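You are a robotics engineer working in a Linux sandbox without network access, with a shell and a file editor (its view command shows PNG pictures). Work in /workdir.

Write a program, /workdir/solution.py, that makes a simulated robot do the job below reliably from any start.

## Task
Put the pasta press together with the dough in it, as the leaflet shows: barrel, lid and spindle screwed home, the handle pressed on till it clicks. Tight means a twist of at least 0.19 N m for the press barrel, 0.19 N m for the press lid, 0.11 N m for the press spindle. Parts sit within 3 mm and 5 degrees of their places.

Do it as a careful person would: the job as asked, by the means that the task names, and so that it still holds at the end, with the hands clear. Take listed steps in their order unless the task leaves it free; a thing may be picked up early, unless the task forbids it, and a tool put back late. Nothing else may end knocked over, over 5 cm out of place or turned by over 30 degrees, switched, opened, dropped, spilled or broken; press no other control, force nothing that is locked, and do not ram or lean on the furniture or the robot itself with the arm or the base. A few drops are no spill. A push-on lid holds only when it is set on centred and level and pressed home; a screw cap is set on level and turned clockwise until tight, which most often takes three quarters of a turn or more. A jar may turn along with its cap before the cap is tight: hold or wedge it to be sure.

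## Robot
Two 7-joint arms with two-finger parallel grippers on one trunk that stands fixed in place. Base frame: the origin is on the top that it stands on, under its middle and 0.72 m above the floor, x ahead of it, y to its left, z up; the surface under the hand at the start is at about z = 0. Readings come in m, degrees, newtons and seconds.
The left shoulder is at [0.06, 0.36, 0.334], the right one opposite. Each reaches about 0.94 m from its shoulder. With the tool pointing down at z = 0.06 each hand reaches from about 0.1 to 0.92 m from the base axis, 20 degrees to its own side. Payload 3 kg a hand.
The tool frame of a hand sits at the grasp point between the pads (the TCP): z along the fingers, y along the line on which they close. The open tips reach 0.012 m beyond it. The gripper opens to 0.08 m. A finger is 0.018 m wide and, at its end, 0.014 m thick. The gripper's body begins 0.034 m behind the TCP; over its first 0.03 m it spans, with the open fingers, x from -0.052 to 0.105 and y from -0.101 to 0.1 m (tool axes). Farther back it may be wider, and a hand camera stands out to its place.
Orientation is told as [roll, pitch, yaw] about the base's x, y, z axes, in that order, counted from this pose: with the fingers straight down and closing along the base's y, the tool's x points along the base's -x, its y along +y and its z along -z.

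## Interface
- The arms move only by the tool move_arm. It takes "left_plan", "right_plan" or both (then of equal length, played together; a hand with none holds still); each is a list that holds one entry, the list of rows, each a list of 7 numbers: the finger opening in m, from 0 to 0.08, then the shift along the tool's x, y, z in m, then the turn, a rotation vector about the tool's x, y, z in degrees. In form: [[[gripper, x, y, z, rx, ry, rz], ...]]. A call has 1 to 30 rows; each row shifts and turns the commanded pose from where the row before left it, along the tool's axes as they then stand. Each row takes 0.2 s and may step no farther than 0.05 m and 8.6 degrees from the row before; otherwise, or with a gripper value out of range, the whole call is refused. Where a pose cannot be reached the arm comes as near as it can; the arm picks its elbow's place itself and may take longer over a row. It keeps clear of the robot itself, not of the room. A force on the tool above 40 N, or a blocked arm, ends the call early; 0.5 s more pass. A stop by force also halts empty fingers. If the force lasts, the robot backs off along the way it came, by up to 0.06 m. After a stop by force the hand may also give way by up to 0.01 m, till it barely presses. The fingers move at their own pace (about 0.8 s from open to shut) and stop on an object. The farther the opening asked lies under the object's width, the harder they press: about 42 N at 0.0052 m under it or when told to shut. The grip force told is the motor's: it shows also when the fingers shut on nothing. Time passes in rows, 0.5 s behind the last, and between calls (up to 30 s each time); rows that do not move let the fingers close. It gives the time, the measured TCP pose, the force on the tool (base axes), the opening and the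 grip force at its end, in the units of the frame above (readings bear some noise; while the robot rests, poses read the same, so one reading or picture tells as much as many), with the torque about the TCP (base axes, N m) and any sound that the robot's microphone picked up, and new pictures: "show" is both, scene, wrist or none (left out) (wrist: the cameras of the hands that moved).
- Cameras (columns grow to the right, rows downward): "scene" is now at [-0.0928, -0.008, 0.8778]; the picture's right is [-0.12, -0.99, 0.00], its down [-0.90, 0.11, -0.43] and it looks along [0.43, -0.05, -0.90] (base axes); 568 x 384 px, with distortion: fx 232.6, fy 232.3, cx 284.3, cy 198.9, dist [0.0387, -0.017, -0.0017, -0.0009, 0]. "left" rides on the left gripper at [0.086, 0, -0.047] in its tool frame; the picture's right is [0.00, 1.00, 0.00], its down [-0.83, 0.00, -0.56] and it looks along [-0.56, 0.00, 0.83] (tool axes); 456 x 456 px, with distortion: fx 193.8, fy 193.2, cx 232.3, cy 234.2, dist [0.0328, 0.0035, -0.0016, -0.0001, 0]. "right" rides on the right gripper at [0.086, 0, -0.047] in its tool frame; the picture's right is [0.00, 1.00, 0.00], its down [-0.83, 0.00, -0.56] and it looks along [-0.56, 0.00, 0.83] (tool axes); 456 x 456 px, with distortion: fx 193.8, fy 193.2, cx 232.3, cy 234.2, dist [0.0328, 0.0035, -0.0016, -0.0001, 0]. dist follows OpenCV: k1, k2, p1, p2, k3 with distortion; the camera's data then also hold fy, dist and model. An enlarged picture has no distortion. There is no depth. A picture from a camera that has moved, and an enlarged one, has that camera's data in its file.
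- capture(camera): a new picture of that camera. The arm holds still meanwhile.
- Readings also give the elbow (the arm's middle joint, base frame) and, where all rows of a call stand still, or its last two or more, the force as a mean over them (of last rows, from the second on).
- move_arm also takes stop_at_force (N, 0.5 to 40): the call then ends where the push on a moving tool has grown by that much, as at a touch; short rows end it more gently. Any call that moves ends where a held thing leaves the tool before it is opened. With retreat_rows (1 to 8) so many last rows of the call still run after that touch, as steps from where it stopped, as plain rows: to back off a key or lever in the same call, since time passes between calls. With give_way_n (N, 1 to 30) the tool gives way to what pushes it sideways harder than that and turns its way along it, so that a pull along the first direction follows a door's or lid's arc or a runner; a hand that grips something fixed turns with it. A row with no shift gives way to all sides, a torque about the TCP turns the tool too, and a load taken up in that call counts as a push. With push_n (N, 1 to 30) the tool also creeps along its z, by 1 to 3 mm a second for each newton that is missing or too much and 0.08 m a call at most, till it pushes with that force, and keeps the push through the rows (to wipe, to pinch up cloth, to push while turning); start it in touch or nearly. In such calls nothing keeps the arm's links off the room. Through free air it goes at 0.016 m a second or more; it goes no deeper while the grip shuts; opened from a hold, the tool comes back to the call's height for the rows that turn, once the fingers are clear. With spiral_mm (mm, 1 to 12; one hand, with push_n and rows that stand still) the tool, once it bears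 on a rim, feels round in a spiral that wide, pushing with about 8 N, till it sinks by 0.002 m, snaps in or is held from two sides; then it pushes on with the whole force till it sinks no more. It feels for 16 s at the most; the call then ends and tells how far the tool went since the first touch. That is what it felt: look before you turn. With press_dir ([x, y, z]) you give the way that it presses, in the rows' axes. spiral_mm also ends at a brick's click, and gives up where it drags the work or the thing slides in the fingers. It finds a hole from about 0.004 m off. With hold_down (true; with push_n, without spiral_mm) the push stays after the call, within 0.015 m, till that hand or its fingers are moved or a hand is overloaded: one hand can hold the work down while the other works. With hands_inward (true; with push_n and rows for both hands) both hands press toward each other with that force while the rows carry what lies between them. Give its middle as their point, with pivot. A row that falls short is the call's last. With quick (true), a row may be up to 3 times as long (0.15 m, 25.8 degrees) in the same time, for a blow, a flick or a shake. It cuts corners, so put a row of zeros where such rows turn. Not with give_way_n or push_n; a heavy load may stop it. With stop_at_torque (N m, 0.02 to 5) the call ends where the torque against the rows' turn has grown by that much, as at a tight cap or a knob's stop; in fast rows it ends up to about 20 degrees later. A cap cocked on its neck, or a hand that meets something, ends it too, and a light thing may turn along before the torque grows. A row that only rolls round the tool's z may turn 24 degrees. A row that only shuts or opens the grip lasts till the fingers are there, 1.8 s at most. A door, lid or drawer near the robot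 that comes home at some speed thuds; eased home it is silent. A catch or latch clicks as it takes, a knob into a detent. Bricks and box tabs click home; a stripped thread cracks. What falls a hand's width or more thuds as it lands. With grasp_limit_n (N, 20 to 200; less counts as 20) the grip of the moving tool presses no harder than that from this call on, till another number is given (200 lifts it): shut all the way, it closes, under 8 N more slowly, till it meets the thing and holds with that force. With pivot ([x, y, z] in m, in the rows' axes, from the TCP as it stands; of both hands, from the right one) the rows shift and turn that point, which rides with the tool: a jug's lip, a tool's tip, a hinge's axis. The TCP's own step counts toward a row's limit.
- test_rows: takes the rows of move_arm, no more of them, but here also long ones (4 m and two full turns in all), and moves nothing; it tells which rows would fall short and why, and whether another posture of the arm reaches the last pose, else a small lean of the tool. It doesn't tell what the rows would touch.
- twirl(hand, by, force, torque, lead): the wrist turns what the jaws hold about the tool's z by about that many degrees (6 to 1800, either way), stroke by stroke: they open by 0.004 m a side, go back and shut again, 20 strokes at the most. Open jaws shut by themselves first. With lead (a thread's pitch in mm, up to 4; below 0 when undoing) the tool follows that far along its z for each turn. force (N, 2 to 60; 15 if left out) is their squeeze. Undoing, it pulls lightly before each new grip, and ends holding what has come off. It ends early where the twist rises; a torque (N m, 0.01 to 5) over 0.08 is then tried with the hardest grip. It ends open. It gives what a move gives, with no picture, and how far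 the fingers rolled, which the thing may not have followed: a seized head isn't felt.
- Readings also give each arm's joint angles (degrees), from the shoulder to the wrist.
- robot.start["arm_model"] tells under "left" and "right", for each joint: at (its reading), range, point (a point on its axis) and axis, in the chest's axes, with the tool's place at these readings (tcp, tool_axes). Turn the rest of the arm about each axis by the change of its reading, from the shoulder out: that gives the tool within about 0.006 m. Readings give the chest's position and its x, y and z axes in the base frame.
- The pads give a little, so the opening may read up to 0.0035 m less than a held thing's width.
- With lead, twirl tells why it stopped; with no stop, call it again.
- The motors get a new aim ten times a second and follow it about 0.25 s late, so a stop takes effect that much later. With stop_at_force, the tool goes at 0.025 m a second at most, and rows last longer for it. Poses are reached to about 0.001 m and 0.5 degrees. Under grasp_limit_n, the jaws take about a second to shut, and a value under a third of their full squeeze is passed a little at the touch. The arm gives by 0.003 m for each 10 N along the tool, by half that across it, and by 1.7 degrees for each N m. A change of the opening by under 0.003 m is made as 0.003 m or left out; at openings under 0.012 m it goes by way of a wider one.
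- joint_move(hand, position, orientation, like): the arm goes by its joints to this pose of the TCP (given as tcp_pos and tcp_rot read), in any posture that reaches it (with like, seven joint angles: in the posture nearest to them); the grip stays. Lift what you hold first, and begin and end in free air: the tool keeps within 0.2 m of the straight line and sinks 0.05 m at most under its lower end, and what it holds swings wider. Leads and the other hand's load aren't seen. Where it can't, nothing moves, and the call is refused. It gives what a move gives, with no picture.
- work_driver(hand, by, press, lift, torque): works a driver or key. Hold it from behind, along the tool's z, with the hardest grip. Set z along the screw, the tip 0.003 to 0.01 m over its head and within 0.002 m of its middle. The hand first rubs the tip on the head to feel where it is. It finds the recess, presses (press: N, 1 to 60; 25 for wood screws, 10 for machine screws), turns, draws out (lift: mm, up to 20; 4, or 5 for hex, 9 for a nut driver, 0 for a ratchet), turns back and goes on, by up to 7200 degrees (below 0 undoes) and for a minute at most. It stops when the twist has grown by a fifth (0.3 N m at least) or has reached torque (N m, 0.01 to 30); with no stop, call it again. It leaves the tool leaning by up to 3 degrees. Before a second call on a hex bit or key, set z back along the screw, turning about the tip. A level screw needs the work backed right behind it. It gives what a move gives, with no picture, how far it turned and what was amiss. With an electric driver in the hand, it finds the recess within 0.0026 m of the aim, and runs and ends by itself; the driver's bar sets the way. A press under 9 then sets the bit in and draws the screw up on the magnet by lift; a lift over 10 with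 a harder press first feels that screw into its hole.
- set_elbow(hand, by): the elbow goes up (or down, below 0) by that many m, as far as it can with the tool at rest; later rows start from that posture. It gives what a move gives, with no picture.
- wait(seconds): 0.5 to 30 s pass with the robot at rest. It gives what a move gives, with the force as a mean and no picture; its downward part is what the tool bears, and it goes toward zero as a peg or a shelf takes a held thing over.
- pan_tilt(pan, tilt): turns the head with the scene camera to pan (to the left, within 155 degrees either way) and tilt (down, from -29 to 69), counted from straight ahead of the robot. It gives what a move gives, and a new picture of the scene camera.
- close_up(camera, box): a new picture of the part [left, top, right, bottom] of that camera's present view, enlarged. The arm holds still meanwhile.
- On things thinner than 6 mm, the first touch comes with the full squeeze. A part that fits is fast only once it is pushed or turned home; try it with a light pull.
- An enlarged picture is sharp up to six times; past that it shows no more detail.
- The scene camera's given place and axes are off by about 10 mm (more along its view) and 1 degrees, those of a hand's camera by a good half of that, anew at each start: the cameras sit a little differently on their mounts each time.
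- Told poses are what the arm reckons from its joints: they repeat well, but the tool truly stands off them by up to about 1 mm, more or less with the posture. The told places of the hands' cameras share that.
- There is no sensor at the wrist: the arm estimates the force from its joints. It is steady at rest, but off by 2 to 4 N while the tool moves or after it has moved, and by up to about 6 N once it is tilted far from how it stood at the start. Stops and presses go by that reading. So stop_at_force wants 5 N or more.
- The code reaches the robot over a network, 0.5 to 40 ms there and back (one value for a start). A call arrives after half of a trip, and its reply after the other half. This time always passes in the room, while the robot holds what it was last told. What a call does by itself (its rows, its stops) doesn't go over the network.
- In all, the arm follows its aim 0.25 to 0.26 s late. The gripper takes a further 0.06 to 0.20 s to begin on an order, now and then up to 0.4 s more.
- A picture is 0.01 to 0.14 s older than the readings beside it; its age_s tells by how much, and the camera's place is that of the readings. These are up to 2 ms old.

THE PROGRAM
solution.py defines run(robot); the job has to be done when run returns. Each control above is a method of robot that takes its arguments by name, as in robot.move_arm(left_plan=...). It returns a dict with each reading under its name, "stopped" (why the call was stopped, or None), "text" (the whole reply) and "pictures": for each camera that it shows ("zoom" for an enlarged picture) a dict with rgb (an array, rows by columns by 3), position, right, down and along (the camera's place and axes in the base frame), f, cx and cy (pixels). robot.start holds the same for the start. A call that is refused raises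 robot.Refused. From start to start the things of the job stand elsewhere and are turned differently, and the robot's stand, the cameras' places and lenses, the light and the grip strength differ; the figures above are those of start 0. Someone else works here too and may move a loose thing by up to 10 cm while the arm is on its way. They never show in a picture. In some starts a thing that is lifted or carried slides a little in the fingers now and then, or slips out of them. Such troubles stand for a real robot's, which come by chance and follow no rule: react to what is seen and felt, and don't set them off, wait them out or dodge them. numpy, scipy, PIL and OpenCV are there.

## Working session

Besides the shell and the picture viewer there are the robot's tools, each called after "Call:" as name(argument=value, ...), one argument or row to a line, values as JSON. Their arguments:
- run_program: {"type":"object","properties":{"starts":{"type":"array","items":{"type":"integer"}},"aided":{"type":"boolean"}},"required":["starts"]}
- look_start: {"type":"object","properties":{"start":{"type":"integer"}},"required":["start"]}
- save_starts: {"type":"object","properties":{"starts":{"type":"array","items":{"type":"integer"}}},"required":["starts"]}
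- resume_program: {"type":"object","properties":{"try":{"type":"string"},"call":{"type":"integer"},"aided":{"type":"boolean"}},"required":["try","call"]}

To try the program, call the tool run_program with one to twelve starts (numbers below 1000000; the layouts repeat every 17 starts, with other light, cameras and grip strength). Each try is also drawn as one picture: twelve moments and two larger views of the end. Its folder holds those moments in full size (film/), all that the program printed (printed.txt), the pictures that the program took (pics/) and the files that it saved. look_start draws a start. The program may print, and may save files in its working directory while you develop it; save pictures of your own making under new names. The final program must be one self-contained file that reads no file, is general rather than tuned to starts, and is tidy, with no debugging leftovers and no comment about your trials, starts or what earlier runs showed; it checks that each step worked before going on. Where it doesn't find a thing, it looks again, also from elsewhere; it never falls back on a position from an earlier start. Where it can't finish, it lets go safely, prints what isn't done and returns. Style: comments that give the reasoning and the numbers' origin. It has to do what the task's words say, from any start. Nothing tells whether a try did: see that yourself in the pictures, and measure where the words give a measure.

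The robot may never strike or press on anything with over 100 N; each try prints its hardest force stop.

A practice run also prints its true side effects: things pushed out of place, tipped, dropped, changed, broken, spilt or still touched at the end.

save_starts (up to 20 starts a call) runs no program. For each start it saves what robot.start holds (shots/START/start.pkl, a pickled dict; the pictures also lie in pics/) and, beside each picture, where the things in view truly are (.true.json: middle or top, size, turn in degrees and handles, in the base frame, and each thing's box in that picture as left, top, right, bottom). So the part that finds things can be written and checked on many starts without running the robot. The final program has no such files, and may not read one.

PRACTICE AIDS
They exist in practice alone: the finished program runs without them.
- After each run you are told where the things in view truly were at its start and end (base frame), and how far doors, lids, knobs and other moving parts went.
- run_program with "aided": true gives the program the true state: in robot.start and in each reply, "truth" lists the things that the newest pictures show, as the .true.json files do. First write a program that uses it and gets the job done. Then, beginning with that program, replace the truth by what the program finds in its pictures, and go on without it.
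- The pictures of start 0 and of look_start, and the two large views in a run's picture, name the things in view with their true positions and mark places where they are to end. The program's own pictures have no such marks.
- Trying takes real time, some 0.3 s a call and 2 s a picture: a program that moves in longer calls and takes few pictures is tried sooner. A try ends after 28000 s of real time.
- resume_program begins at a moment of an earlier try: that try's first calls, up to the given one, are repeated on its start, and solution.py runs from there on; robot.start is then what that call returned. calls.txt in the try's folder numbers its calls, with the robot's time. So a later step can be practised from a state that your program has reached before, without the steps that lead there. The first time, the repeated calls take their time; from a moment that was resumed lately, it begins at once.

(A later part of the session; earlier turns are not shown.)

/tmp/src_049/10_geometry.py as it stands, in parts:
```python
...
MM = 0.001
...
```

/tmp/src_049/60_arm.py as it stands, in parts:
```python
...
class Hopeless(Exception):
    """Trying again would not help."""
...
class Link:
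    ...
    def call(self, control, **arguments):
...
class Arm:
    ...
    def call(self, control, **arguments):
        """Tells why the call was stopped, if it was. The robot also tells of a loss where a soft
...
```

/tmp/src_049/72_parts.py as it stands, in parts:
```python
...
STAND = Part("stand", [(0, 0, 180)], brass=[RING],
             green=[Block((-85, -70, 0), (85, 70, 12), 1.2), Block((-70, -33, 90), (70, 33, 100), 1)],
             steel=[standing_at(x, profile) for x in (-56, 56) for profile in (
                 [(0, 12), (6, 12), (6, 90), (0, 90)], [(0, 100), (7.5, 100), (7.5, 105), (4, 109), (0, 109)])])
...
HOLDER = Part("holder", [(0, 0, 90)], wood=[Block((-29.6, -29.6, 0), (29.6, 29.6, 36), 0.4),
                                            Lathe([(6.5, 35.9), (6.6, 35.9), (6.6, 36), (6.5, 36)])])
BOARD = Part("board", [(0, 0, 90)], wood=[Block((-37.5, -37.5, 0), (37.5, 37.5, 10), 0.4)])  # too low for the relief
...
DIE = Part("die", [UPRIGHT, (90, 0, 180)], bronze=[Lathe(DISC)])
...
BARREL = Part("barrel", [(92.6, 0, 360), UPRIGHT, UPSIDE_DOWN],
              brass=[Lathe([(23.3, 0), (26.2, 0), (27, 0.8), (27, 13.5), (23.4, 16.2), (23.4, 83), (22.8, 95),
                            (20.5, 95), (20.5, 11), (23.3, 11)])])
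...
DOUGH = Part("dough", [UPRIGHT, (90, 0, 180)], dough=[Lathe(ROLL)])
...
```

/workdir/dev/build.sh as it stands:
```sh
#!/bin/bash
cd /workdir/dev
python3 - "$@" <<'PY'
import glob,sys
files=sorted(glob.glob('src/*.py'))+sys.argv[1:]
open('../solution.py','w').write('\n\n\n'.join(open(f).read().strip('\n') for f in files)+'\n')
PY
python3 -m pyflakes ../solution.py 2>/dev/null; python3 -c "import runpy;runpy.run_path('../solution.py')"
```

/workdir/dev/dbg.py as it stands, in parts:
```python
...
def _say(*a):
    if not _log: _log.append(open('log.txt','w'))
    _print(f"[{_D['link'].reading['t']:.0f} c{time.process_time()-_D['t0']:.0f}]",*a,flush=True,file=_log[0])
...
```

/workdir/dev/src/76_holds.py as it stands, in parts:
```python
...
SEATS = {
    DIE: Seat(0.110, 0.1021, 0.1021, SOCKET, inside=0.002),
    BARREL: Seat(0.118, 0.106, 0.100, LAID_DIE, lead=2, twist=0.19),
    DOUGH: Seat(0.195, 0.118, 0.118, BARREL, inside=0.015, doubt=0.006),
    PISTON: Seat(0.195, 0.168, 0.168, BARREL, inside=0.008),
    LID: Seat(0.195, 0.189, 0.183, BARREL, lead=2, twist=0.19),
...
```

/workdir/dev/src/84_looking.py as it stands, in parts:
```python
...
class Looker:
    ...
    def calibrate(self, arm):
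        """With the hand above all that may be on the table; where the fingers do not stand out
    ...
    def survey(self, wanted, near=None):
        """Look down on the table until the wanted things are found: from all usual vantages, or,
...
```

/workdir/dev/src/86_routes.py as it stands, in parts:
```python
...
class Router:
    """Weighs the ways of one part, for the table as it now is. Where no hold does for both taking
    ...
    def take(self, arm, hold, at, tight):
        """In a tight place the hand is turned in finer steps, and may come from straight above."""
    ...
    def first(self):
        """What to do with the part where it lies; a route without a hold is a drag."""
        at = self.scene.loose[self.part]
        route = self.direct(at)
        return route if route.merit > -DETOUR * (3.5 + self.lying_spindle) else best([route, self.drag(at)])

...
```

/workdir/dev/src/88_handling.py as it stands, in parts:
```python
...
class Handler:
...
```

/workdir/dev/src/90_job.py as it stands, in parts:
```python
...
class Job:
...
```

Call:
run_program(
  starts=[8506,8508,8516,10206],
  aided=true,
)

```text
start 8506: the program ran to its end; ended at 3578 s after 3287 calls; force stops 0; side effects: none; picture: runs/050_start8506/film.png
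truly, at the start (base frame, m): pasta press stand middle [0.407, -0.504, 0.055], turned 7.0 degrees; bronze pasta die middle [0.196, -0.362, 0.008], turned -153.0 degrees; pasta dough middle [0.406, -0.378, 0.017], turned -150.0 degrees; press piston middle [0.267, -0.59, 0.013], turned -103.0 degrees; press barrel middle [0.192, -0.278, 0.026], turned 176.0 degrees; press lid middle [0.281, -0.669, 0.017], turned 103.0 degrees; press spindle middle [0.169, -0.625, 0.01], turned -110.0 degrees; press handle middle [0.188, -0.486, 0.01], turned 170.0 degrees; rack handle middle [0.209, -0.78, 0.045], turned 0.0 degrees; rack handle middle [0.209, -0.9, 0.045], turned 0.0 degrees; notched rail middle [0.267, -0.84, 0.036], turned -90.0 degrees; drying rod middle [0.355, -0.061, 0.017], turned -90.0 degrees; rail holder middle [0.265, -0.84, 0.01], turned -90.0 degrees; drying rod middle [0.351, -0.021, 0.017], turned -90.0 degrees; drying rod middle [0.348, -0.101, 0.017], turned -90.0 degrees; rod rest middle [0.35, -0.062, 0.01], turned -90.0 degrees
truly, at the end (base frame, m): pasta press stand middle [0.406, -0.504, 0.055], turned 6.0 degrees; press barrel middle [0.406, -0.504, 0.148], turned -43.0 degrees; press lid middle [0.406, -0.504, 0.2], turned -136.0 degrees; press spindle middle [0.343, -0.621, 0.052], turned -87.0 degrees; press handle middle [0.188, -0.486, 0.01], turned 170.0 degrees; drying rod middle [0.353, 0.059, 0.017], turned -90.0 degrees; drying rod middle [0.346, 0.019, 0.017], turned -90.0 degrees; drying rod middle [0.351, -0.021, 0.017], turned -90.0 degrees
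truly, parts that move: window handle turns from 0 (shut) to 90 (open) degrees: 0 at the start, 0 to 0 on the way, 0 at the end
dev time limit
dev time limit

start 8508: the program ran to its end; ended at 1006 s after 514 calls; force stops 0; side effects: none; picture: runs/050_start8508/film.png
truly, at the start (base frame, m): pasta press stand middle [0.36, -0.085, 0.055], turned 180.0 degrees; bronze pasta die middle [0.304, 0.069, 0.008], turned -113.0 degrees; pasta dough middle [0.433, -0.201, 0.025], turned -29.0 degrees; press piston middle [0.178, 0.096, 0.013], turned 12.0 degrees; press barrel middle [0.144, 0.006, 0.026], turned -163.0 degrees; press lid middle [0.261, -0.306, 0.017], turned -29.0 degrees; press spindle middle [0.077, -0.122, 0.01], turned 157.0 degrees; press handle middle [0.187, -0.183, 0.01], turned -178.0 degrees; drip pan middle [0.428, -0.49, 0.013], turned -90.0 degrees; notched rail middle [0.322, -0.49, 0.036], turned -90.0 degrees; spindle holder middle [0.36, -0.28, 0.018], turned -90.0 degrees; pasta press leaflet middle [0.609, -0.138, 0.118], turned -91.0 degrees; notched rail middle [0.267, -0.49, 0.036], turned -90.0 degrees; rail holder middle [0.265, -0.49, 0.01], turned -90.0 degrees; dough board middle [0.42, 0.06, 0.005], turned -86.0 degrees
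truly, at the end (base frame, m): pasta press stand middle [0.36, -0.085, 0.055], turned 179.0 degrees; bronze pasta die middle [0.36, -0.085, 0.11], turned -160.0 degrees; press piston middle [0.36, -0.085, 0.181], turned -62.0 degrees; press barrel middle [0.36, -0.085, 0.148], turned 95.0 degrees; press lid middle [0.36, -0.085, 0.201], turned 15.0 degrees; press spindle middle [0.36, -0.085, 0.241], turned -83.0 degrees; press handle middle [0.36, -0.085, 0.286], turned 97.0 degrees
The press is together.

start 8516: the program ran to its end; ended at 1438 s after 929 calls; force stops 0; side effects: pp dough broken; picture: runs/050_start8516/film.png
truly, at the start (base frame, m): pasta press stand middle [0.362, -0.135, 0.055], turned -16.0 degrees; bronze pasta die middle [0.279, 0.091, 0.008], turned 78.0 degrees; pasta dough middle [0.173, 0.096, 0.025], turned -18.0 degrees; press piston middle [0.143, -0.016, 0.013], turned 68.0 degrees; press barrel middle [0.143, -0.123, 0.026], turned 106.0 degrees; press lid middle [0.139, -0.245, 0.017], turned 36.0 degrees; press spindle middle [0.27, 0.019, 0.011], turned 65.0 degrees; press handle middle [0.215, -0.146, 0.01], turned -87.0 degrees; pasta press leaflet middle [0.612, -0.154, 0.118], turned -87.0 degrees; dough board middle [0.42, 0.06, 0.005], turned -86.0 degrees; drying rod middle [0.345, 0.169, 0.017], turned -90.0 degrees; spindle holder middle [0.36, -0.28, 0.018], turned -90.0 degrees; drying rod middle [0.35, 0.209, 0.017], turned -90.0 degrees; drying rod middle [0.348, 0.249, 0.017], turned -90.0 degrees; drying rod middle [0.355, 0.289, 0.017], turned -90.0 degrees; rod rest middle [0.35, 0.288, 0.01], turned -90.0 degrees
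truly, at the end (base frame, m): pasta press stand middle [0.363, -0.135, 0.055], turned -17.0 degrees; press barrel middle [0.363, -0.135, 0.148], turned 59.0 degrees; press lid middle [0.363, -0.135, 0.201], turned -20.0 degrees; press spindle middle [0.363, -0.135, 0.241], turned -36.0 degrees; press handle middle [0.363, -0.135, 0.286], turned 145.0 degrees
The press is together.

start 10206: the program ran to its end; ended at 1548 s after 841 calls; force stops 0; side effects: none; picture: runs/050_start10206/film.png
truly, at the start (base frame, m): pasta press stand middle [0.407, -0.504, 0.055], turned 7.0 degrees; bronze pasta die middle [0.196, -0.362, 0.008], turned -153.0 degrees; pasta dough middle [0.406, -0.378, 0.017], turned -150.0 degrees; press piston middle [0.267, -0.59, 0.013], turned -103.0 degrees; press barrel middle [0.192, -0.278, 0.026], turned 176.0 degrees; press lid middle [0.281, -0.669, 0.017], turned 103.0 degrees; press spindle middle [0.169, -0.625, 0.01], turned -110.0 degrees; press handle middle [0.188, -0.486, 0.01], turned 170.0 degrees; rack handle middle [0.209, -0.78, 0.045], turned 0.0 degrees; rack handle middle [0.209, -0.9, 0.045], turned 0.0 degrees; drying rod middle [0.351, -0.021, 0.017], turned -90.0 degrees; drying rod middle [0.355, -0.061, 0.017], turned -90.0 degrees; drying rod middle [0.346, 0.019, 0.017], turned -90.0 degrees; drying rod middle [0.353, 0.059, 0.017], turned -90.0 degrees; drying rod middle [0.348, -0.101, 0.017], turned -90.0 degrees; rod rest middle [0.35, -0.062, 0.01], turned -90.0 degrees
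truly, at the end (base frame, m): pasta press stand middle [0.407, -0.503, 0.055], turned 6.0 degrees; press barrel middle [0.407, -0.503, 0.148], turned -47.0 degrees; press lid middle [0.407, -0.503, 0.201], turned 126.0 degrees; press spindle middle [0.407, -0.503, 0.241], turned -137.0 degrees; press handle middle [0.407, -0.503, 0.286], turned 43.0 degrees
The press is together.
```

```bash
cd /workdir/dev; ./sm 50 12; grep -h 'NEG RESULT' ../runs/050*/log.txt; W=190 ./lg 50 8516 'dough|lowered|piston' 40 | grep -v vantage | awk '{t=substr($1,2)+0} t>200' | head -30
```

```text
== start8506 barrel:3.0 lid:3.0  0neg [3578 c1106] END ['spindle', 'handle'] 
[115] die: no hand can take it
[692] lid: the fingers met something on the way to the lid
[893] spindle: forgotten on purpose
[1385] spindle: the spindle is not where it was
[1714] spindle: the spindle is not where it was
[2185] spindle: the spindle is not where it was
[2520] spindle: no hand can take it
[2999] spindle: no hand can take it
[3176] spindle: the left arm was stopped: stopped (left hand): the arm was blocked (hand on something outside); the commanded pose
[3191] spindle: the left arm was stopped: stopped (left hand): the arm was blocked (hand on something outside); the commanded pose
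[3380] spindle: the spindle is not where it was
[3564] spindle: the spindle is not where it was
== start8508 barrel:3.0 lid:3.0 spindle:4.5  0neg [1006 c193] END [] 
[199] barrel: the barrel has slid in the fingers
[372] dough: the dough is not where it was
[758] spindle: forgotten on purpose
== start8516 barrel:3.0 lid:3.0 spindle:4.1  0neg [1438 c384] END [] 
[120] die: the die has slipped out of the fingers
[467] dough: the fingers missed the dough
[775] spindle: forgotten on purpose
[950] spindle: the spindle is not where it was
[1148] spindle: the spindle has slipped out of the fingers
== start10206 barrel:3.0 lid:3.1 spindle:4.1  0neg [1548 c384] END [] 
[252] die: the die has slipped out of the fingers
[317] die: the die has slipped out of the fingers
[960] spindle: forgotten on purpose
[1022] spindle: the spindle has slipped out of the fingers
[1214] handle: the handle has slipped out of the fingers
[1337] handle: the handle is not where it was
[1520] handle: the handle does not go in
[915 c244] NEG RESULT holder False
[837 c283] NEG RESULT holder False
[638 c138] NEG RESULT holder False
[724 c266] NEG RESULT holder False
[203] lowered [0.2 0.9 1.4] F [ 0.6 -0.4 1.7]
[274] lowered [0.6 0. 0.2] F [ 1.8 -1.5 -1.4]
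[322] lowered [ 0.4 -0.3 0.7] F [ 1.3 -3.3 -3.5]
[434] FIRST dough merit -0.96 right hold p[ 0. 0. 46.] tilt 0.0 w35 q [ -1. 38. 72. 139. -57. 43. -80.] seat None 
[449] d028_locate_dough w 0.74 at [0.1757 0.0967 0.0001] tilt 0.2 yaw -0 err [2.7 0.7 0.1] true 0/-18
[455] d029_locate_dough w 0.75 at [ 0.175 0.0959 -0.0003] tilt 0.3 yaw -0 err [ 1.9 -0.1 -0.3] true 0/-18
[465] grip dough asked 0.0508 open 0.0507 N 0.0
[467] >>> dough: the fingers missed the dough
[469] FIRST dough merit -1.64 right hold p[-1.3 0. 44.7] tilt -25.0 w35 q [ -7. 30. 66. 151. -16. 11. -65.] seat None 
[476] d030_locate_dough w 0.63 at [ 0.1747 0.0953 -0.0012] tilt 0.5 yaw -0 err [ 0.5 0.4 -1.2] true 0/-19
[480] d031_locate_dough w 0.72 at [ 0.1747 0.0958 -0.001 ] tilt 0.6 yaw -0 err [ 0.5 0.9 -1. ] true 0/-19
[505] grip dough asked 0.0308 open 0.031 N 1.0
[506] d032_hand_dough w 0.75 at [0.1746 0.0955 0.0389] tilt 0.7 yaw 135 err [ 0.3 1.6 -1.1] true 0/-17 hold p[-1.5 0.3 44.8] tilt -25.2 w35 open 0.0312 grip 1.9
[506] NEXT dough merit -0.27 right hold p[-1.5 0.3 44.8] tilt -25.2 w35 q [ 17. -10. 14. 133. 10. 81. -167.] seat 0.195 [ 0.3617 -0.1344] 
[511] d033_hand_dough w 0.76 at [ 0.3747 -0.1313 0.2471] tilt 0.1 yaw -165 err [-0.3 -0.3 -0.9] true 0/42 hold p[-1.3 0.1 44.8] tilt -25.1 w35 open 0.0312 grip 1.5
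[514] d035_hand_dough w 0.74 at [ 0.3643 -0.134 0.2208] tilt 0.4 yaw -166 err [ 0.3 -0.2 -0.2] true 1/42 hold p[-1.3 0.1 44.9] tilt -25.2 w35 open 0.0312 grip 1.0
[516] d037_hand_dough w 0.77 at [ 0.3646 -0.1347 0.2005] tilt 0.2 yaw -165 err [ 0.6 -0.6 -0.5] true 1/42 hold p[-1.2 0.1 44.8] tilt -25.3 w35 open 0.0312 grip 1.8
[520] lowered [ 0.4 -0.2 0.5] F [ 1.8 -0.5 -0.1]
[528] d039_seated_dough w 0.47 at [ 0.3632 -0.1349 0.1175] tilt 1.4 yaw 164 err [ 1.8 -2.2 -0.5] true 0/42
[528] FIRST piston merit -1.24 left hold p[-1.9 0. 28.1] tilt -25.0 w16 q [ 4. 29. 62. 141. -15. 46. -131.] seat None 
[545] d040_locate_piston w 0.80 at [ 0.1441 -0.0169 -0.0003] tilt 0.3 yaw 0 err [ 1. -0.9 -0.3] true 0/68
[551] d041_locate_piston w 0.80 at [ 0.1438 -0.0165 -0.0006] tilt 0.3 yaw 0 err [ 0.8 -0.5 -0.6] true 0/68
[559] grip piston asked 0.0 open 0.0148 N 37.0
[560] d042_hand_piston w 0.78 at [ 0.1436 -0.0165 0.0395] tilt 0.2 yaw 150 err [ 0.6 -0.5 -0.5] true 0/68 hold p[-2.2 0.1 27.9] tilt -24.9 w16 open 0.0148 grip 36.4
[560] NEXT piston merit -0.19 left hold p[-2.2 0.1 27.9] tilt -24.9 w16 q [ 12. 25. 45. 101. 3. 75. -125.] seat 0.195 [ 0.364 -0.1348] 
[566] d043_hand_piston w 0.81 at [ 0.3766 -0.1352 0.2474] tilt 0.4 yaw 179 err [ 0.5 -0.1 -0.6] true 0/98 hold p[-2.2 0.1 27.9] tilt -25.0 w16 open 0.0148 grip 37.2
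[569] d045_hand_piston w 0.81 at [ 0.3627 -0.1344 0.22 ] tilt 0.7 yaw 179 err [-0.1 0.5 -0. ] true 1/98 hold p[-2.1 0.1 27.9] tilt -24.8 w16 open 0.0148 grip 36.9
[572] d047_hand_piston w 0.81 at [ 0.364 -0.135 0.1998] tilt 0.7 yaw 179 err [ 0.9 -0. -0.2] true 0/98 hold p[-2. 0.1 27.9] tilt -25.1 w16 open 0.0148 grip 37.0
[575] lowered [ 0.1 -0.1 -0.2] F [-0.9 -0.9 -0.2]
[581] d049_seated_piston w 0.77 at [ 0.3646 -0.1353 0.1684] tilt 0.3 yaw 164 err [ 1.6 -0.3 0.4] true 0/98
```

```bash
cd /workdir/dev; W=170 ./lg 50 8506 'holder|seated_spindle|locate_spindle|>>> spindle' 60 | grep -v vantage | head -24;  W=200 ./lg 50 8508 'lead.: 4|SCREWED' 20; grep -h "grip dough" ../runs/04[1679]*/log.txt ../runs/050*/log.txt | awk '{print $6,$8,$10}' | sort -k3 -n | tr '\n' ';'
```

```text
[115] holder [ 0.3596 -0.6308 0.018 ] tilt 0 err [-0.4 -0.8 0. ] true 0/-90
[837] d063_seated_spindle w 0.00 at [ 0.3578 -0.6359 0.0058] tilt 1.1 yaw 1 err [189. -10. 42.6] true 84/-110
[837] NEG RESULT holder False
[845] d064_locate_spindle w 0.51 at [ 0.1226 -0.6349 0.0046] tilt 84.1 yaw 9 err [-0.4 -2.4 -0.6] true 84/-110
[851] d065_locate_spindle w 0.57 at [ 0.1225 -0.6318 0.0056] tilt 84.1 yaw 8 err [-0.3 -0.9 0.4] true 84/-110
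[866] d068_aim_holder w 0.72 at [ 0.3596 -0.6309 0.0001] tilt 0.0 yaw -1 err [-0.4 -0.9 0.1] true 0/-90
[870] d070_aim_holder w 0.73 at [ 0.3599 -0.6305 -0.0005] tilt 0.0 yaw -0 err [-0.1 -0.5 -0.5] true 0/-90
[873] d072_aim_holder w 0.72 at [ 0.3597 -0.6306 -0.0001] tilt 0.0 yaw -0 err [-0.3 -0.6 -0.1] true 0/-90
[876] d074_aim_holder w 0.73 at [ 0.3596 -0.6303 -0. ] tilt 0.0 yaw -0 err [-0.4 -0.3 -0. ] true 0/-90
[880] d076_aim_holder w 0.72 at [ 0.3597 -0.6302 0. ] tilt 0.0 yaw -0 err [-0.3 -0.2 0. ] true 0/-90
[893] >>> spindle: forgotten on purpose
[900] d077_seated_spindle w -0.05 at [ 0.3617 -0.6295 0.0049] tilt 0.5 yaw 1 err [19.1 -8.3 -0.3] true 0/-87
[1052] d078_seated_spindle w 0.15 at [ 0.4046 -0.5027 0.2068] tilt 0.8 yaw 7 err [ 61.4 117.6 201.6] true 0/-87
[1055] d079_seated_spindle w 0.02 at [ 0.364 -0.6355 0.0039] tilt 0.6 yaw 1 err [ 20.8 -14.1 -1.3] true 0/-87
[1210] d080_seated_spindle w 0.05 at [ 0.4064 -0.5097 0.1945] tilt 2.4 yaw 7 err [ 65.3 111.7 189.3] true 0/-87
[1213] d081_seated_spindle w 0.00 at [ 0.3566 -0.634 0.0051] tilt 0.5 yaw 1 err [ 14. -13. -0.1] true 0/-87
[1367] d082_locate_spindle w 0.26 at [0.536 0.3672 0.0028] tilt 84.1 yaw -95 err [188.1 941.8 -44.4] true 0/-87
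[1385] d083_locate_spindle w 0.28 at [0.5356 0.2825 0.0035] tilt 82.7 yaw 99 err [185.4 949.5 -42.6] true 0/-87
[1385] >>> spindle: the spindle is not where it was
[1537] d084_seated_spindle w 0.05 at [ 0.4025 -0.5037 0.2106] tilt 0.9 yaw 7 err [ 59.6 116.5 205.4] true 0/-87
[1542] d085_seated_spindle w -0.00 at [ 0.3572 -0.6342 0.0041] tilt 0.9 yaw 1 err [ 13.7 -12.6 -1. ] true 0/-87
[1714] d086_locate_spindle w 0.11 at [ 0.3054 -0.5479 0.0626] tilt 83.0 yaw -58 err [-13. 33.7 16.3] true 0/-87
[1714] >>> spindle: the spindle is not where it was
[1720] d087_seated_spindle w 0.01 at [ 0.359 -0.6258 0.0061] tilt 0.4 yaw 1 err [15.8 -4.4 1. ] true 0/-87
[358] SCREWED barrel 2.977777777777778
[632] SCREWED lid 2.9916666666666667
[864] twirl {hand: left, by: 1800, force: 25, lead: 4, torque: 0.29} z 0.2838 F [-0.2, -1.8, 0.2] Tz 0.13 w 0.0391 grip 0.0 fingers rolled: 1030.0 | strokes: 7
[924] twirl {hand: left, by: 1800, force: 25, lead: 4, torque: 0.29} z 0.2834 F [0.3, -2.8, -0.6] Tz 0.11 w 0.0398 grip 0.0 fingers rolled: 580.0 | strokes: 6 | stopped: the twist at the wrist rose to
[926] SCREWED spindle 4.472222222222222
0.0508 0.0507 0.0;0.0508 0.0506 0.1;0.0308 0.031 1.0;0.0308 0.0312 1.3;0.0318 0.0321 1.4;0.032 0.032 1.4;0.0324 0.0323 1.4;0.0324 0.0324 1.4;0.0314 0.0315 1.5;0.0314 0.0318 1.5;0.0324 0.0326 1.5;0.0318 0.0323 1.6;0.032 0.032 1.6;0.0324 0.0325 1.6;0.0324 0.0325 1.6;0.0318 0.0318 1.7;0.0318 0.0323 1.7;0.032 0.0303 1.7;0.032 0.0323 1.7;0.0324 0.0324 1.7;0.0314 0.0314 1.8;0.032 0.0304 1.8;0.0324 0.0328 1.8;0.0318 0.0321 1.9;0.0324 0.0319 1.9;0.0314 0.0317 2.0;0.0318 0.0314 2.0;0.0318 0.0319 2.0;0.0318 0.0321 2.0;0.0318 0.0323 2.0;0.032 0.0321 2.0;0.0318 0.0315 2.2;0.0318 0.032 2.2;0.0324 0.0316 2.2;0.0314 0.0317 2.3;0.0318 0.0319 2.3;0.0318 0.032 2.3;0.0302 0.0301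 2.4;0.0318 0.0313 2.4;0.0318 0.0315 2.4;0.0324 0.0316 2.4;0.0324 0.0316 2.4;0.032 0.0323 2.5;0.0318 0.0314 2.6;0.0318 0.032 2.8;0.032 0.0324 2.9;0.031 0.0297 3.0;0.0318 0.0308 3.0;0.0318 0.0309 3.0;0.0318 0.0326 3.0;0.0318 0.0312 3.1;0.0318 0.0301 4.6;0.0318 0.0297 25.4;
```

```bash
cd /workdir/dev; grep -E "grip dough" ../runs/0*/log.txt | awk '$NF>4 || $6>0.05' | sed 's/..\/runs\///' | cut -c1-120; f=$(grep -lE "grip dough.*N 25.4" ../runs/0*/log.txt); grep -A7 -B3 -E "grip dough.*N 25.4" $f | cut -c1-200; grep -nE ' (45[5-9]|46[0-7])\.[0-9]+ s' ../runs/050_start8516/calls.txt | cut -d: -f2 | tr '\n' ';'; echo; W=220 ./seg 49 8508 340 365 12; grep -nE ' (34[5-9]|35[0-9]|36[0-1])\.[0-9]+ s' ../runs/049_start8508/calls.txt | cut -d: -f2 | tr '\n' ';'; grep -n "grasp_limit" src/*.py x*.py phys.py | head
```

```text
041_start1702/log.txt:[378 c120]   grip dough asked 0.0318 open 0.0301 N 4.6
049_start8508/log.txt:[359 c99]   grip dough asked 0.0508 open 0.0506 N 0.1
049_start8512/log.txt:[456 c131]   grip dough asked 0.0318 open 0.0297 N 25.4
050_start8516/log.txt:[465 c246]   grip dough asked 0.0508 open 0.0507 N 0.0
[442 c130]   d025_locate_dough w 0.77 at [0.3148 0.2333 0.0004] tilt 0.3 yaw 0 
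[448 c131]   d026_locate_dough w 0.79 at [ 0.3145  0.2335 -0.0002] tilt 0.3 yaw 0 
[455 c131]     move_arm {} z 0.0463 F [0.2, 0.3, 0.3] Tz -0.12 w 0.0301 grip 5.0 stopped in row 2 (right hand): the held thing left the tool; the commanded pose is now the measured one
[456 c131]   grip dough asked 0.0318 open 0.0297 N 25.4
[458 c131] >>> dough: the dough has slipped out of the fingers
[476 c133] vantage (0.32, 0.2) {'dough': 0.76}
[476 c133]     dough [0.3122 0.2356 0.025 ] tilt 0 
[476 c137] FIRST dough merit -0.47 right hold p[ 0.  0. 46.] tilt 0.0 w35 q [ 56.  34.  12. 105. -10.  42. -32.] seat None  
[494 c138]   d027_locate_dough w 0.64 at [ 0.3135  0.2368 -0.0055] tilt 3.0 yaw 0 
[500 c138]   d028_locate_dough w 0.60 at [ 0.3133  0.2372 -0.0059] tilt 2.2 yaw 0 
[514 c138]   grip dough asked 0.031 open 0.0297 N 3.0
234 456.9 s move_arm;235 457.6 s move_arm;236 458.3 s move_arm;237 459.1 s move_arm;238 459.8 s move_arm;239 460.9 s move_arm;240 462.0 s move_arm;241 463.6 s move_arm;242 464.8 s move_arm;243 466.7 s move_arm;
[347] d025_locate_dough w 0.72 at [ 0.4286 -0.3012 -0.0006] tilt 0.4 yaw -0 
[351] d026_locate_dough w 0.75 at [ 0.4292 -0.3012 -0.0006] tilt 0.3 yaw -0 
[356] {} z 0.0456 F [-0.8, -1.5, 0.5] Tz 0.16 w 0.0298 grip 4.9  the held thing left the tool
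[359] grip dough asked 0.0508 open 0.0506 N 0.1
[361] >>> dough: the fingers missed the dough
[363] FIRST dough merit -1.80 left hold p[ 0. 0. 46.] tilt 0.0 w35 q [ 60. 53. 1. 70. -1. 57. -89.] seat None 
196 346.6 s joint_move;197 346.6 s close_up;198 350.5 s move_arm;199 351.2 s move_arm;200 351.2 s close_up;201 353.5 s move_arm;202 354.2 s move_arm;203 355.3 s move_arm;204 356.4 s move_arm;205 358.0 s move_arm;206 359.1 s move_arm;207 361.2 s move_arm;x1.py:15:        arm.asked=w;t=link.reading['t'];arm.play(np.zeros((1,6)),**({'grasp_limit_n':lim} if lim else {}));note(f"| {link.reading['t']-t:.1f}s")
phys.py:47:        a.settle(st[-1]);a.jaws(close,grasp_limit_n=limit);a.play(np.zeros((3,6)));s.say(side,'gripped');s.gone.add(name)
phys.py:75:            a.settle(st[-1]);a.jaws(close,grasp_limit_n=limit);a.play(np.zeros((3,6)));s.say(side,'gripped');s.gone.add(name)
```

```bash
cd /workdir/dev; cat > x9.py <<'EOF'
# ---- development: how the jaws close on the dough
def _work(self):
    for arm in self.mover.arms: self.looker.calibrate(arm)
    self.looker.survey([STAND, HOLDER, *SEATS, BOARD]); self.mover.floor=0.0
    self.scene.fitted={DIE:0.1021,BARREL:0.1}
    for p in (DIE,BARREL): self.scene.loose['x'] if 0 else None
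    fit=self.scene.fitted; self.scene.fitted={}
    route=Router(self.mover,DOUGH).first()
    def grip(h,arm,part,hold):
        def row(ws,**o):
            t=arm.link.reading['t']
            arm.link.call('move_arm',**{arm.side+'_plan':[[[w*MM,0,0,0,0,0,0] for w in ws]]},**o)
            r=arm.link.reading
            return f"{arm.opening/MM:.1f}/{arm.squeeze:.1f}/{r['t']-t:.1f}s{'!' if r['stopped'] else ''}"
        def wait():
            arm.link.call('wait',seconds=0.5); return f"{arm.opening/MM:.1f}/{arm.squeeze:.1f}"
        for where,W in (('air',50.0),('dough',34.8)):
            for n in range(16):
                for s in 'ABCD':
                    lim={'grasp_limit_n':20 if s=='D' else 200}
                    out=[row([W+4]*2,**lim)]
                    if s in 'AD': out+=[row([W-3]*2),wait(),row([W-3]*3)]
                    if s=='B': out+=[row([W+0.3]*2),row([W-3]*2),wait(),row([W-3]*3)]
                    if s=='C': out+=[row([W-3]*6),wait(),row([W-3]*3)]
                    _say('TRIAL',where,s,*out)
                    row([W+10])
        raise Hopeless('done')
    Handler.grip=grip
    self.handler.take(DOUGH,route)
Job.work=_work
Job.leave=lambda s:None
EOF
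./build.sh dbg.py x9.py
```

```text
(no output)
```

Call:
run_program(
  starts=[8516,8512,8500],
  aided=true,
)

```text
start 8516: the program ran to its end; ended at 846 s after 754 calls; force stops 0; side effects: pp dough broken; picture: runs/051_start8516/film.png
truly, at the start (base frame, m): pasta press stand middle [0.362, -0.135, 0.055], turned -16.0 degrees; bronze pasta die middle [0.279, 0.091, 0.008], turned 78.0 degrees; pasta dough middle [0.173, 0.096, 0.025], turned -18.0 degrees; press piston middle [0.143, -0.016, 0.013], turned 68.0 degrees; press barrel middle [0.143, -0.123, 0.026], turned 106.0 degrees; press lid middle [0.139, -0.245, 0.017], turned 36.0 degrees; press spindle middle [0.27, 0.019, 0.011], turned 65.0 degrees; press handle middle [0.215, -0.146, 0.01], turned -87.0 degrees; pasta press leaflet middle [0.612, -0.154, 0.118], turned -87.0 degrees; dough board middle [0.42, 0.06, 0.005], turned -86.0 degrees; drying rod middle [0.345, 0.169, 0.017], turned -90.0 degrees; spindle holder middle [0.36, -0.28, 0.018], turned -90.0 degrees; drying rod middle [0.35, 0.209, 0.017], turned -90.0 degrees; drying rod middle [0.348, 0.249, 0.017], turned -90.0 degrees; drying rod middle [0.355, 0.289, 0.017], turned -90.0 degrees; rod rest middle [0.35, 0.288, 0.01], turned -90.0 degrees
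truly, at the end (base frame, m): pasta press stand middle [0.362, -0.135, 0.055], turned -16.0 degrees; bronze pasta die middle [0.279, 0.091, 0.008], turned 78.0 degrees; pasta dough middle [0.174, 0.097, 0.025], turned -19.0 degrees; press piston middle [0.143, -0.016, 0.013], turned 68.0 degrees; press barrel middle [0.143, -0.123, 0.026], turned 106.0 degrees; press lid middle [0.139, -0.245, 0.017], turned 36.0 degrees; press spindle middle [0.27, 0.019, 0.011], turned 65.0 degrees; press handle middle [0.215, -0.146, 0.01], turned -87.0 degrees; drying rod middle [0.345, 0.169, 0.017], turned -90.0 degrees; drying rod middle [0.35, 0.209, 0.017], turned -90.0 degrees; drying rod middle [0.348, 0.249, 0.017], turned -90.0 degrees; dough board middle [0.42, 0.06, 0.005], turned -86.0 degrees; rod rest middle [0.35, 0.288, 0.01], turned -90.0 degrees; drying rod middle [0.355, 0.289, 0.017], turned -90.0 degrees; drying rod middle [0.351, 0.329, 0.017], turned -90.0 degrees; drying rod middle [0.346, 0.369, 0.017], turned -90.0 degrees
Stopped: done.
Not done: die, barrel, dough, piston, lid, spindle, handle

start 8512: the program ran to its end; ended at 108 s after 83 calls; force stops 0; side effects: none; picture: runs/051_start8512/film.png
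truly, at the start (base frame, m): pasta press stand middle [0.417, 0.072, 0.055], turned -99.0 degrees; bronze pasta die middle [0.25, 0.272, 0.008], turned -176.0 degrees; pasta dough middle [0.314, 0.234, 0.025], turned 91.0 degrees; press piston middle [0.244, -0.106, 0.013], turned -110.0 degrees; press barrel middle [0.07, 0.219, 0.026], turned -153.0 degrees; press lid middle [0.272, 0.133, 0.017], turned 119.0 degrees; press spindle middle [0.272, -0.006, 0.011], turned -28.0 degrees; press handle middle [0.126, -0.022, 0.01], turned -43.0 degrees; drying rod middle [0.351, 0.529, 0.017], turned -90.0 degrees; drying rod middle [0.355, 0.489, 0.017], turned -90.0 degrees; drying rod middle [0.346, 0.569, 0.017], turned -90.0 degrees; drying rod middle [0.353, 0.609, 0.017], turned -90.0 degrees; drying rod middle [0.348, 0.449, 0.017], turned -90.0 degrees; rod rest middle [0.35, 0.488, 0.01], turned -90.0 degrees; drying rod middle [0.35, 0.409, 0.017], turned -90.0 degrees; skewer rack leaflet middle [0.649, -0.58, 0.118], turned -90.0 degrees
truly, at the end (base frame, m): pasta press stand middle [0.417, 0.072, 0.055], turned -99.0 degrees; bronze pasta die middle [0.25, 0.272, 0.008], turned -176.0 degrees; pasta dough middle [0.278, 0.23, 0.025], turned 90.0 degrees; press piston middle [0.244, -0.106, 0.013], turned -110.0 degrees; press barrel middle [0.07, 0.219, 0.026], turned -153.0 degrees; press lid middle [0.272, 0.133, 0.017], turned 119.0 degrees; press spindle middle [0.272, -0.006, 0.011], turned -28.0 degrees; press handle middle [0.126, -0.022, 0.01], turned -43.0 degrees; dough board middle [0.42, 0.26, 0.005], turned -86.0 degrees; drying rod middle [0.345, 0.369, 0.017], turned -90.0 degrees; drying rod middle [0.35, 0.409, 0.017], turned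 -90.0 degrees; drying rod middle [0.348, 0.449, 0.017], turned -90.0 degrees; drying rod middle [0.355, 0.489, 0.017], turned -90.0 degrees; rod rest middle [0.35, 0.488, 0.01], turned -90.0 degrees; drying rod middle [0.351, 0.529, 0.017], turned -90.0 degrees; spindle holder middle [0.36, -0.08, 0.018], turned -90.0 degrees
truly, parts that move: window handle turns from 0 (shut) to 90 (open) degrees: 0 at the start, 0 to 0 on the way, 0 at the end
Not done: die, barrel, dough, piston, lid, spindle, handle

start 8500: the program ran to its end; ended at 890 s after 759 calls; force stops 0; side effects: none; picture: runs/051_start8500/film.png
truly, at the start (base frame, m): pasta press stand middle [0.389, -0.037, 0.055], turned -11.0 degrees; bronze pasta die middle [0.307, 0.162, 0.008], turned 10.0 degrees; pasta dough middle [0.444, 0.216, 0.025], turned -94.0 degrees; press piston middle [0.247, 0.04, 0.013], turned 76.0 degrees; press barrel middle [0.184, 0.125, 0.026], turned 20.0 degrees; press lid middle [0.218, -0.228, 0.017], turned 100.0 degrees; press spindle middle [0.505, -0.192, 0.011], turned 117.0 degrees; press handle middle [0.179, -0.098, 0.01], turned 156.0 degrees; window handle middle [0.829, -0.194, 0.607], turned to 0.0 degrees (shut 0.0, open 90.0); pasta press leaflet middle [0.643, 0.084, 0.118], turned -92.0 degrees; drying rod middle [0.35, 0.309, 0.017], turned -90.0 degrees; drying rod middle [0.348, 0.349, 0.017], turned -90.0 degrees; drying rod middle [0.355, 0.389, 0.017], turned -90.0 degrees; dough board middle [0.42, 0.16, 0.005], turned -86.0 degrees; drying rod middle [0.345, 0.269, 0.017], turned -90.0 degrees; rod rest middle [0.35, 0.388, 0.01], turned -90.0 degrees
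truly, at the end (base frame, m): pasta press stand middle [0.389, -0.037, 0.055], turned -11.0 degrees; bronze pasta die middle [0.307, 0.162, 0.008], turned 10.0 degrees; pasta dough middle [0.442, 0.217, 0.025], turned -87.0 degrees; press piston middle [0.247, 0.04, 0.013], turned 76.0 degrees; press barrel middle [0.184, 0.125, 0.026], turned 20.0 degrees; press lid middle [0.218, -0.228, 0.017], turned 100.0 degrees; press spindle middle [0.505, -0.192, 0.011], turned 117.0 degrees; press handle middle [0.179, -0.098, 0.01], turned 156.0 degrees; dough board middle [0.42, 0.159, 0.005], turned -86.0 degrees; drying rod middle [0.345, 0.269, 0.017], turned -90.0 degrees; drying rod middle [0.35, 0.309, 0.017], turned -90.0 degrees; drying rod middle [0.348, 0.349, 0.017], turned -90.0 degrees; drying rod middle [0.355, 0.389, 0.017], turned -90.0 degrees; rod rest middle [0.35, 0.388, 0.01], turned -90.0 degrees; pasta press leaflet middle [0.643, 0.084, 0.118], turned -92.0 degrees; drying rod middle [0.351, 0.429, 0.017], turned -90.0 degrees
truly, parts that move: window handle turns from 0 (shut) to 90 (open) degrees: 0 at the start, 0 to 0 on the way, 0 at the end
Stopped: done.
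Not done: die, barrel, dough, piston, lid, spindle, handle
```

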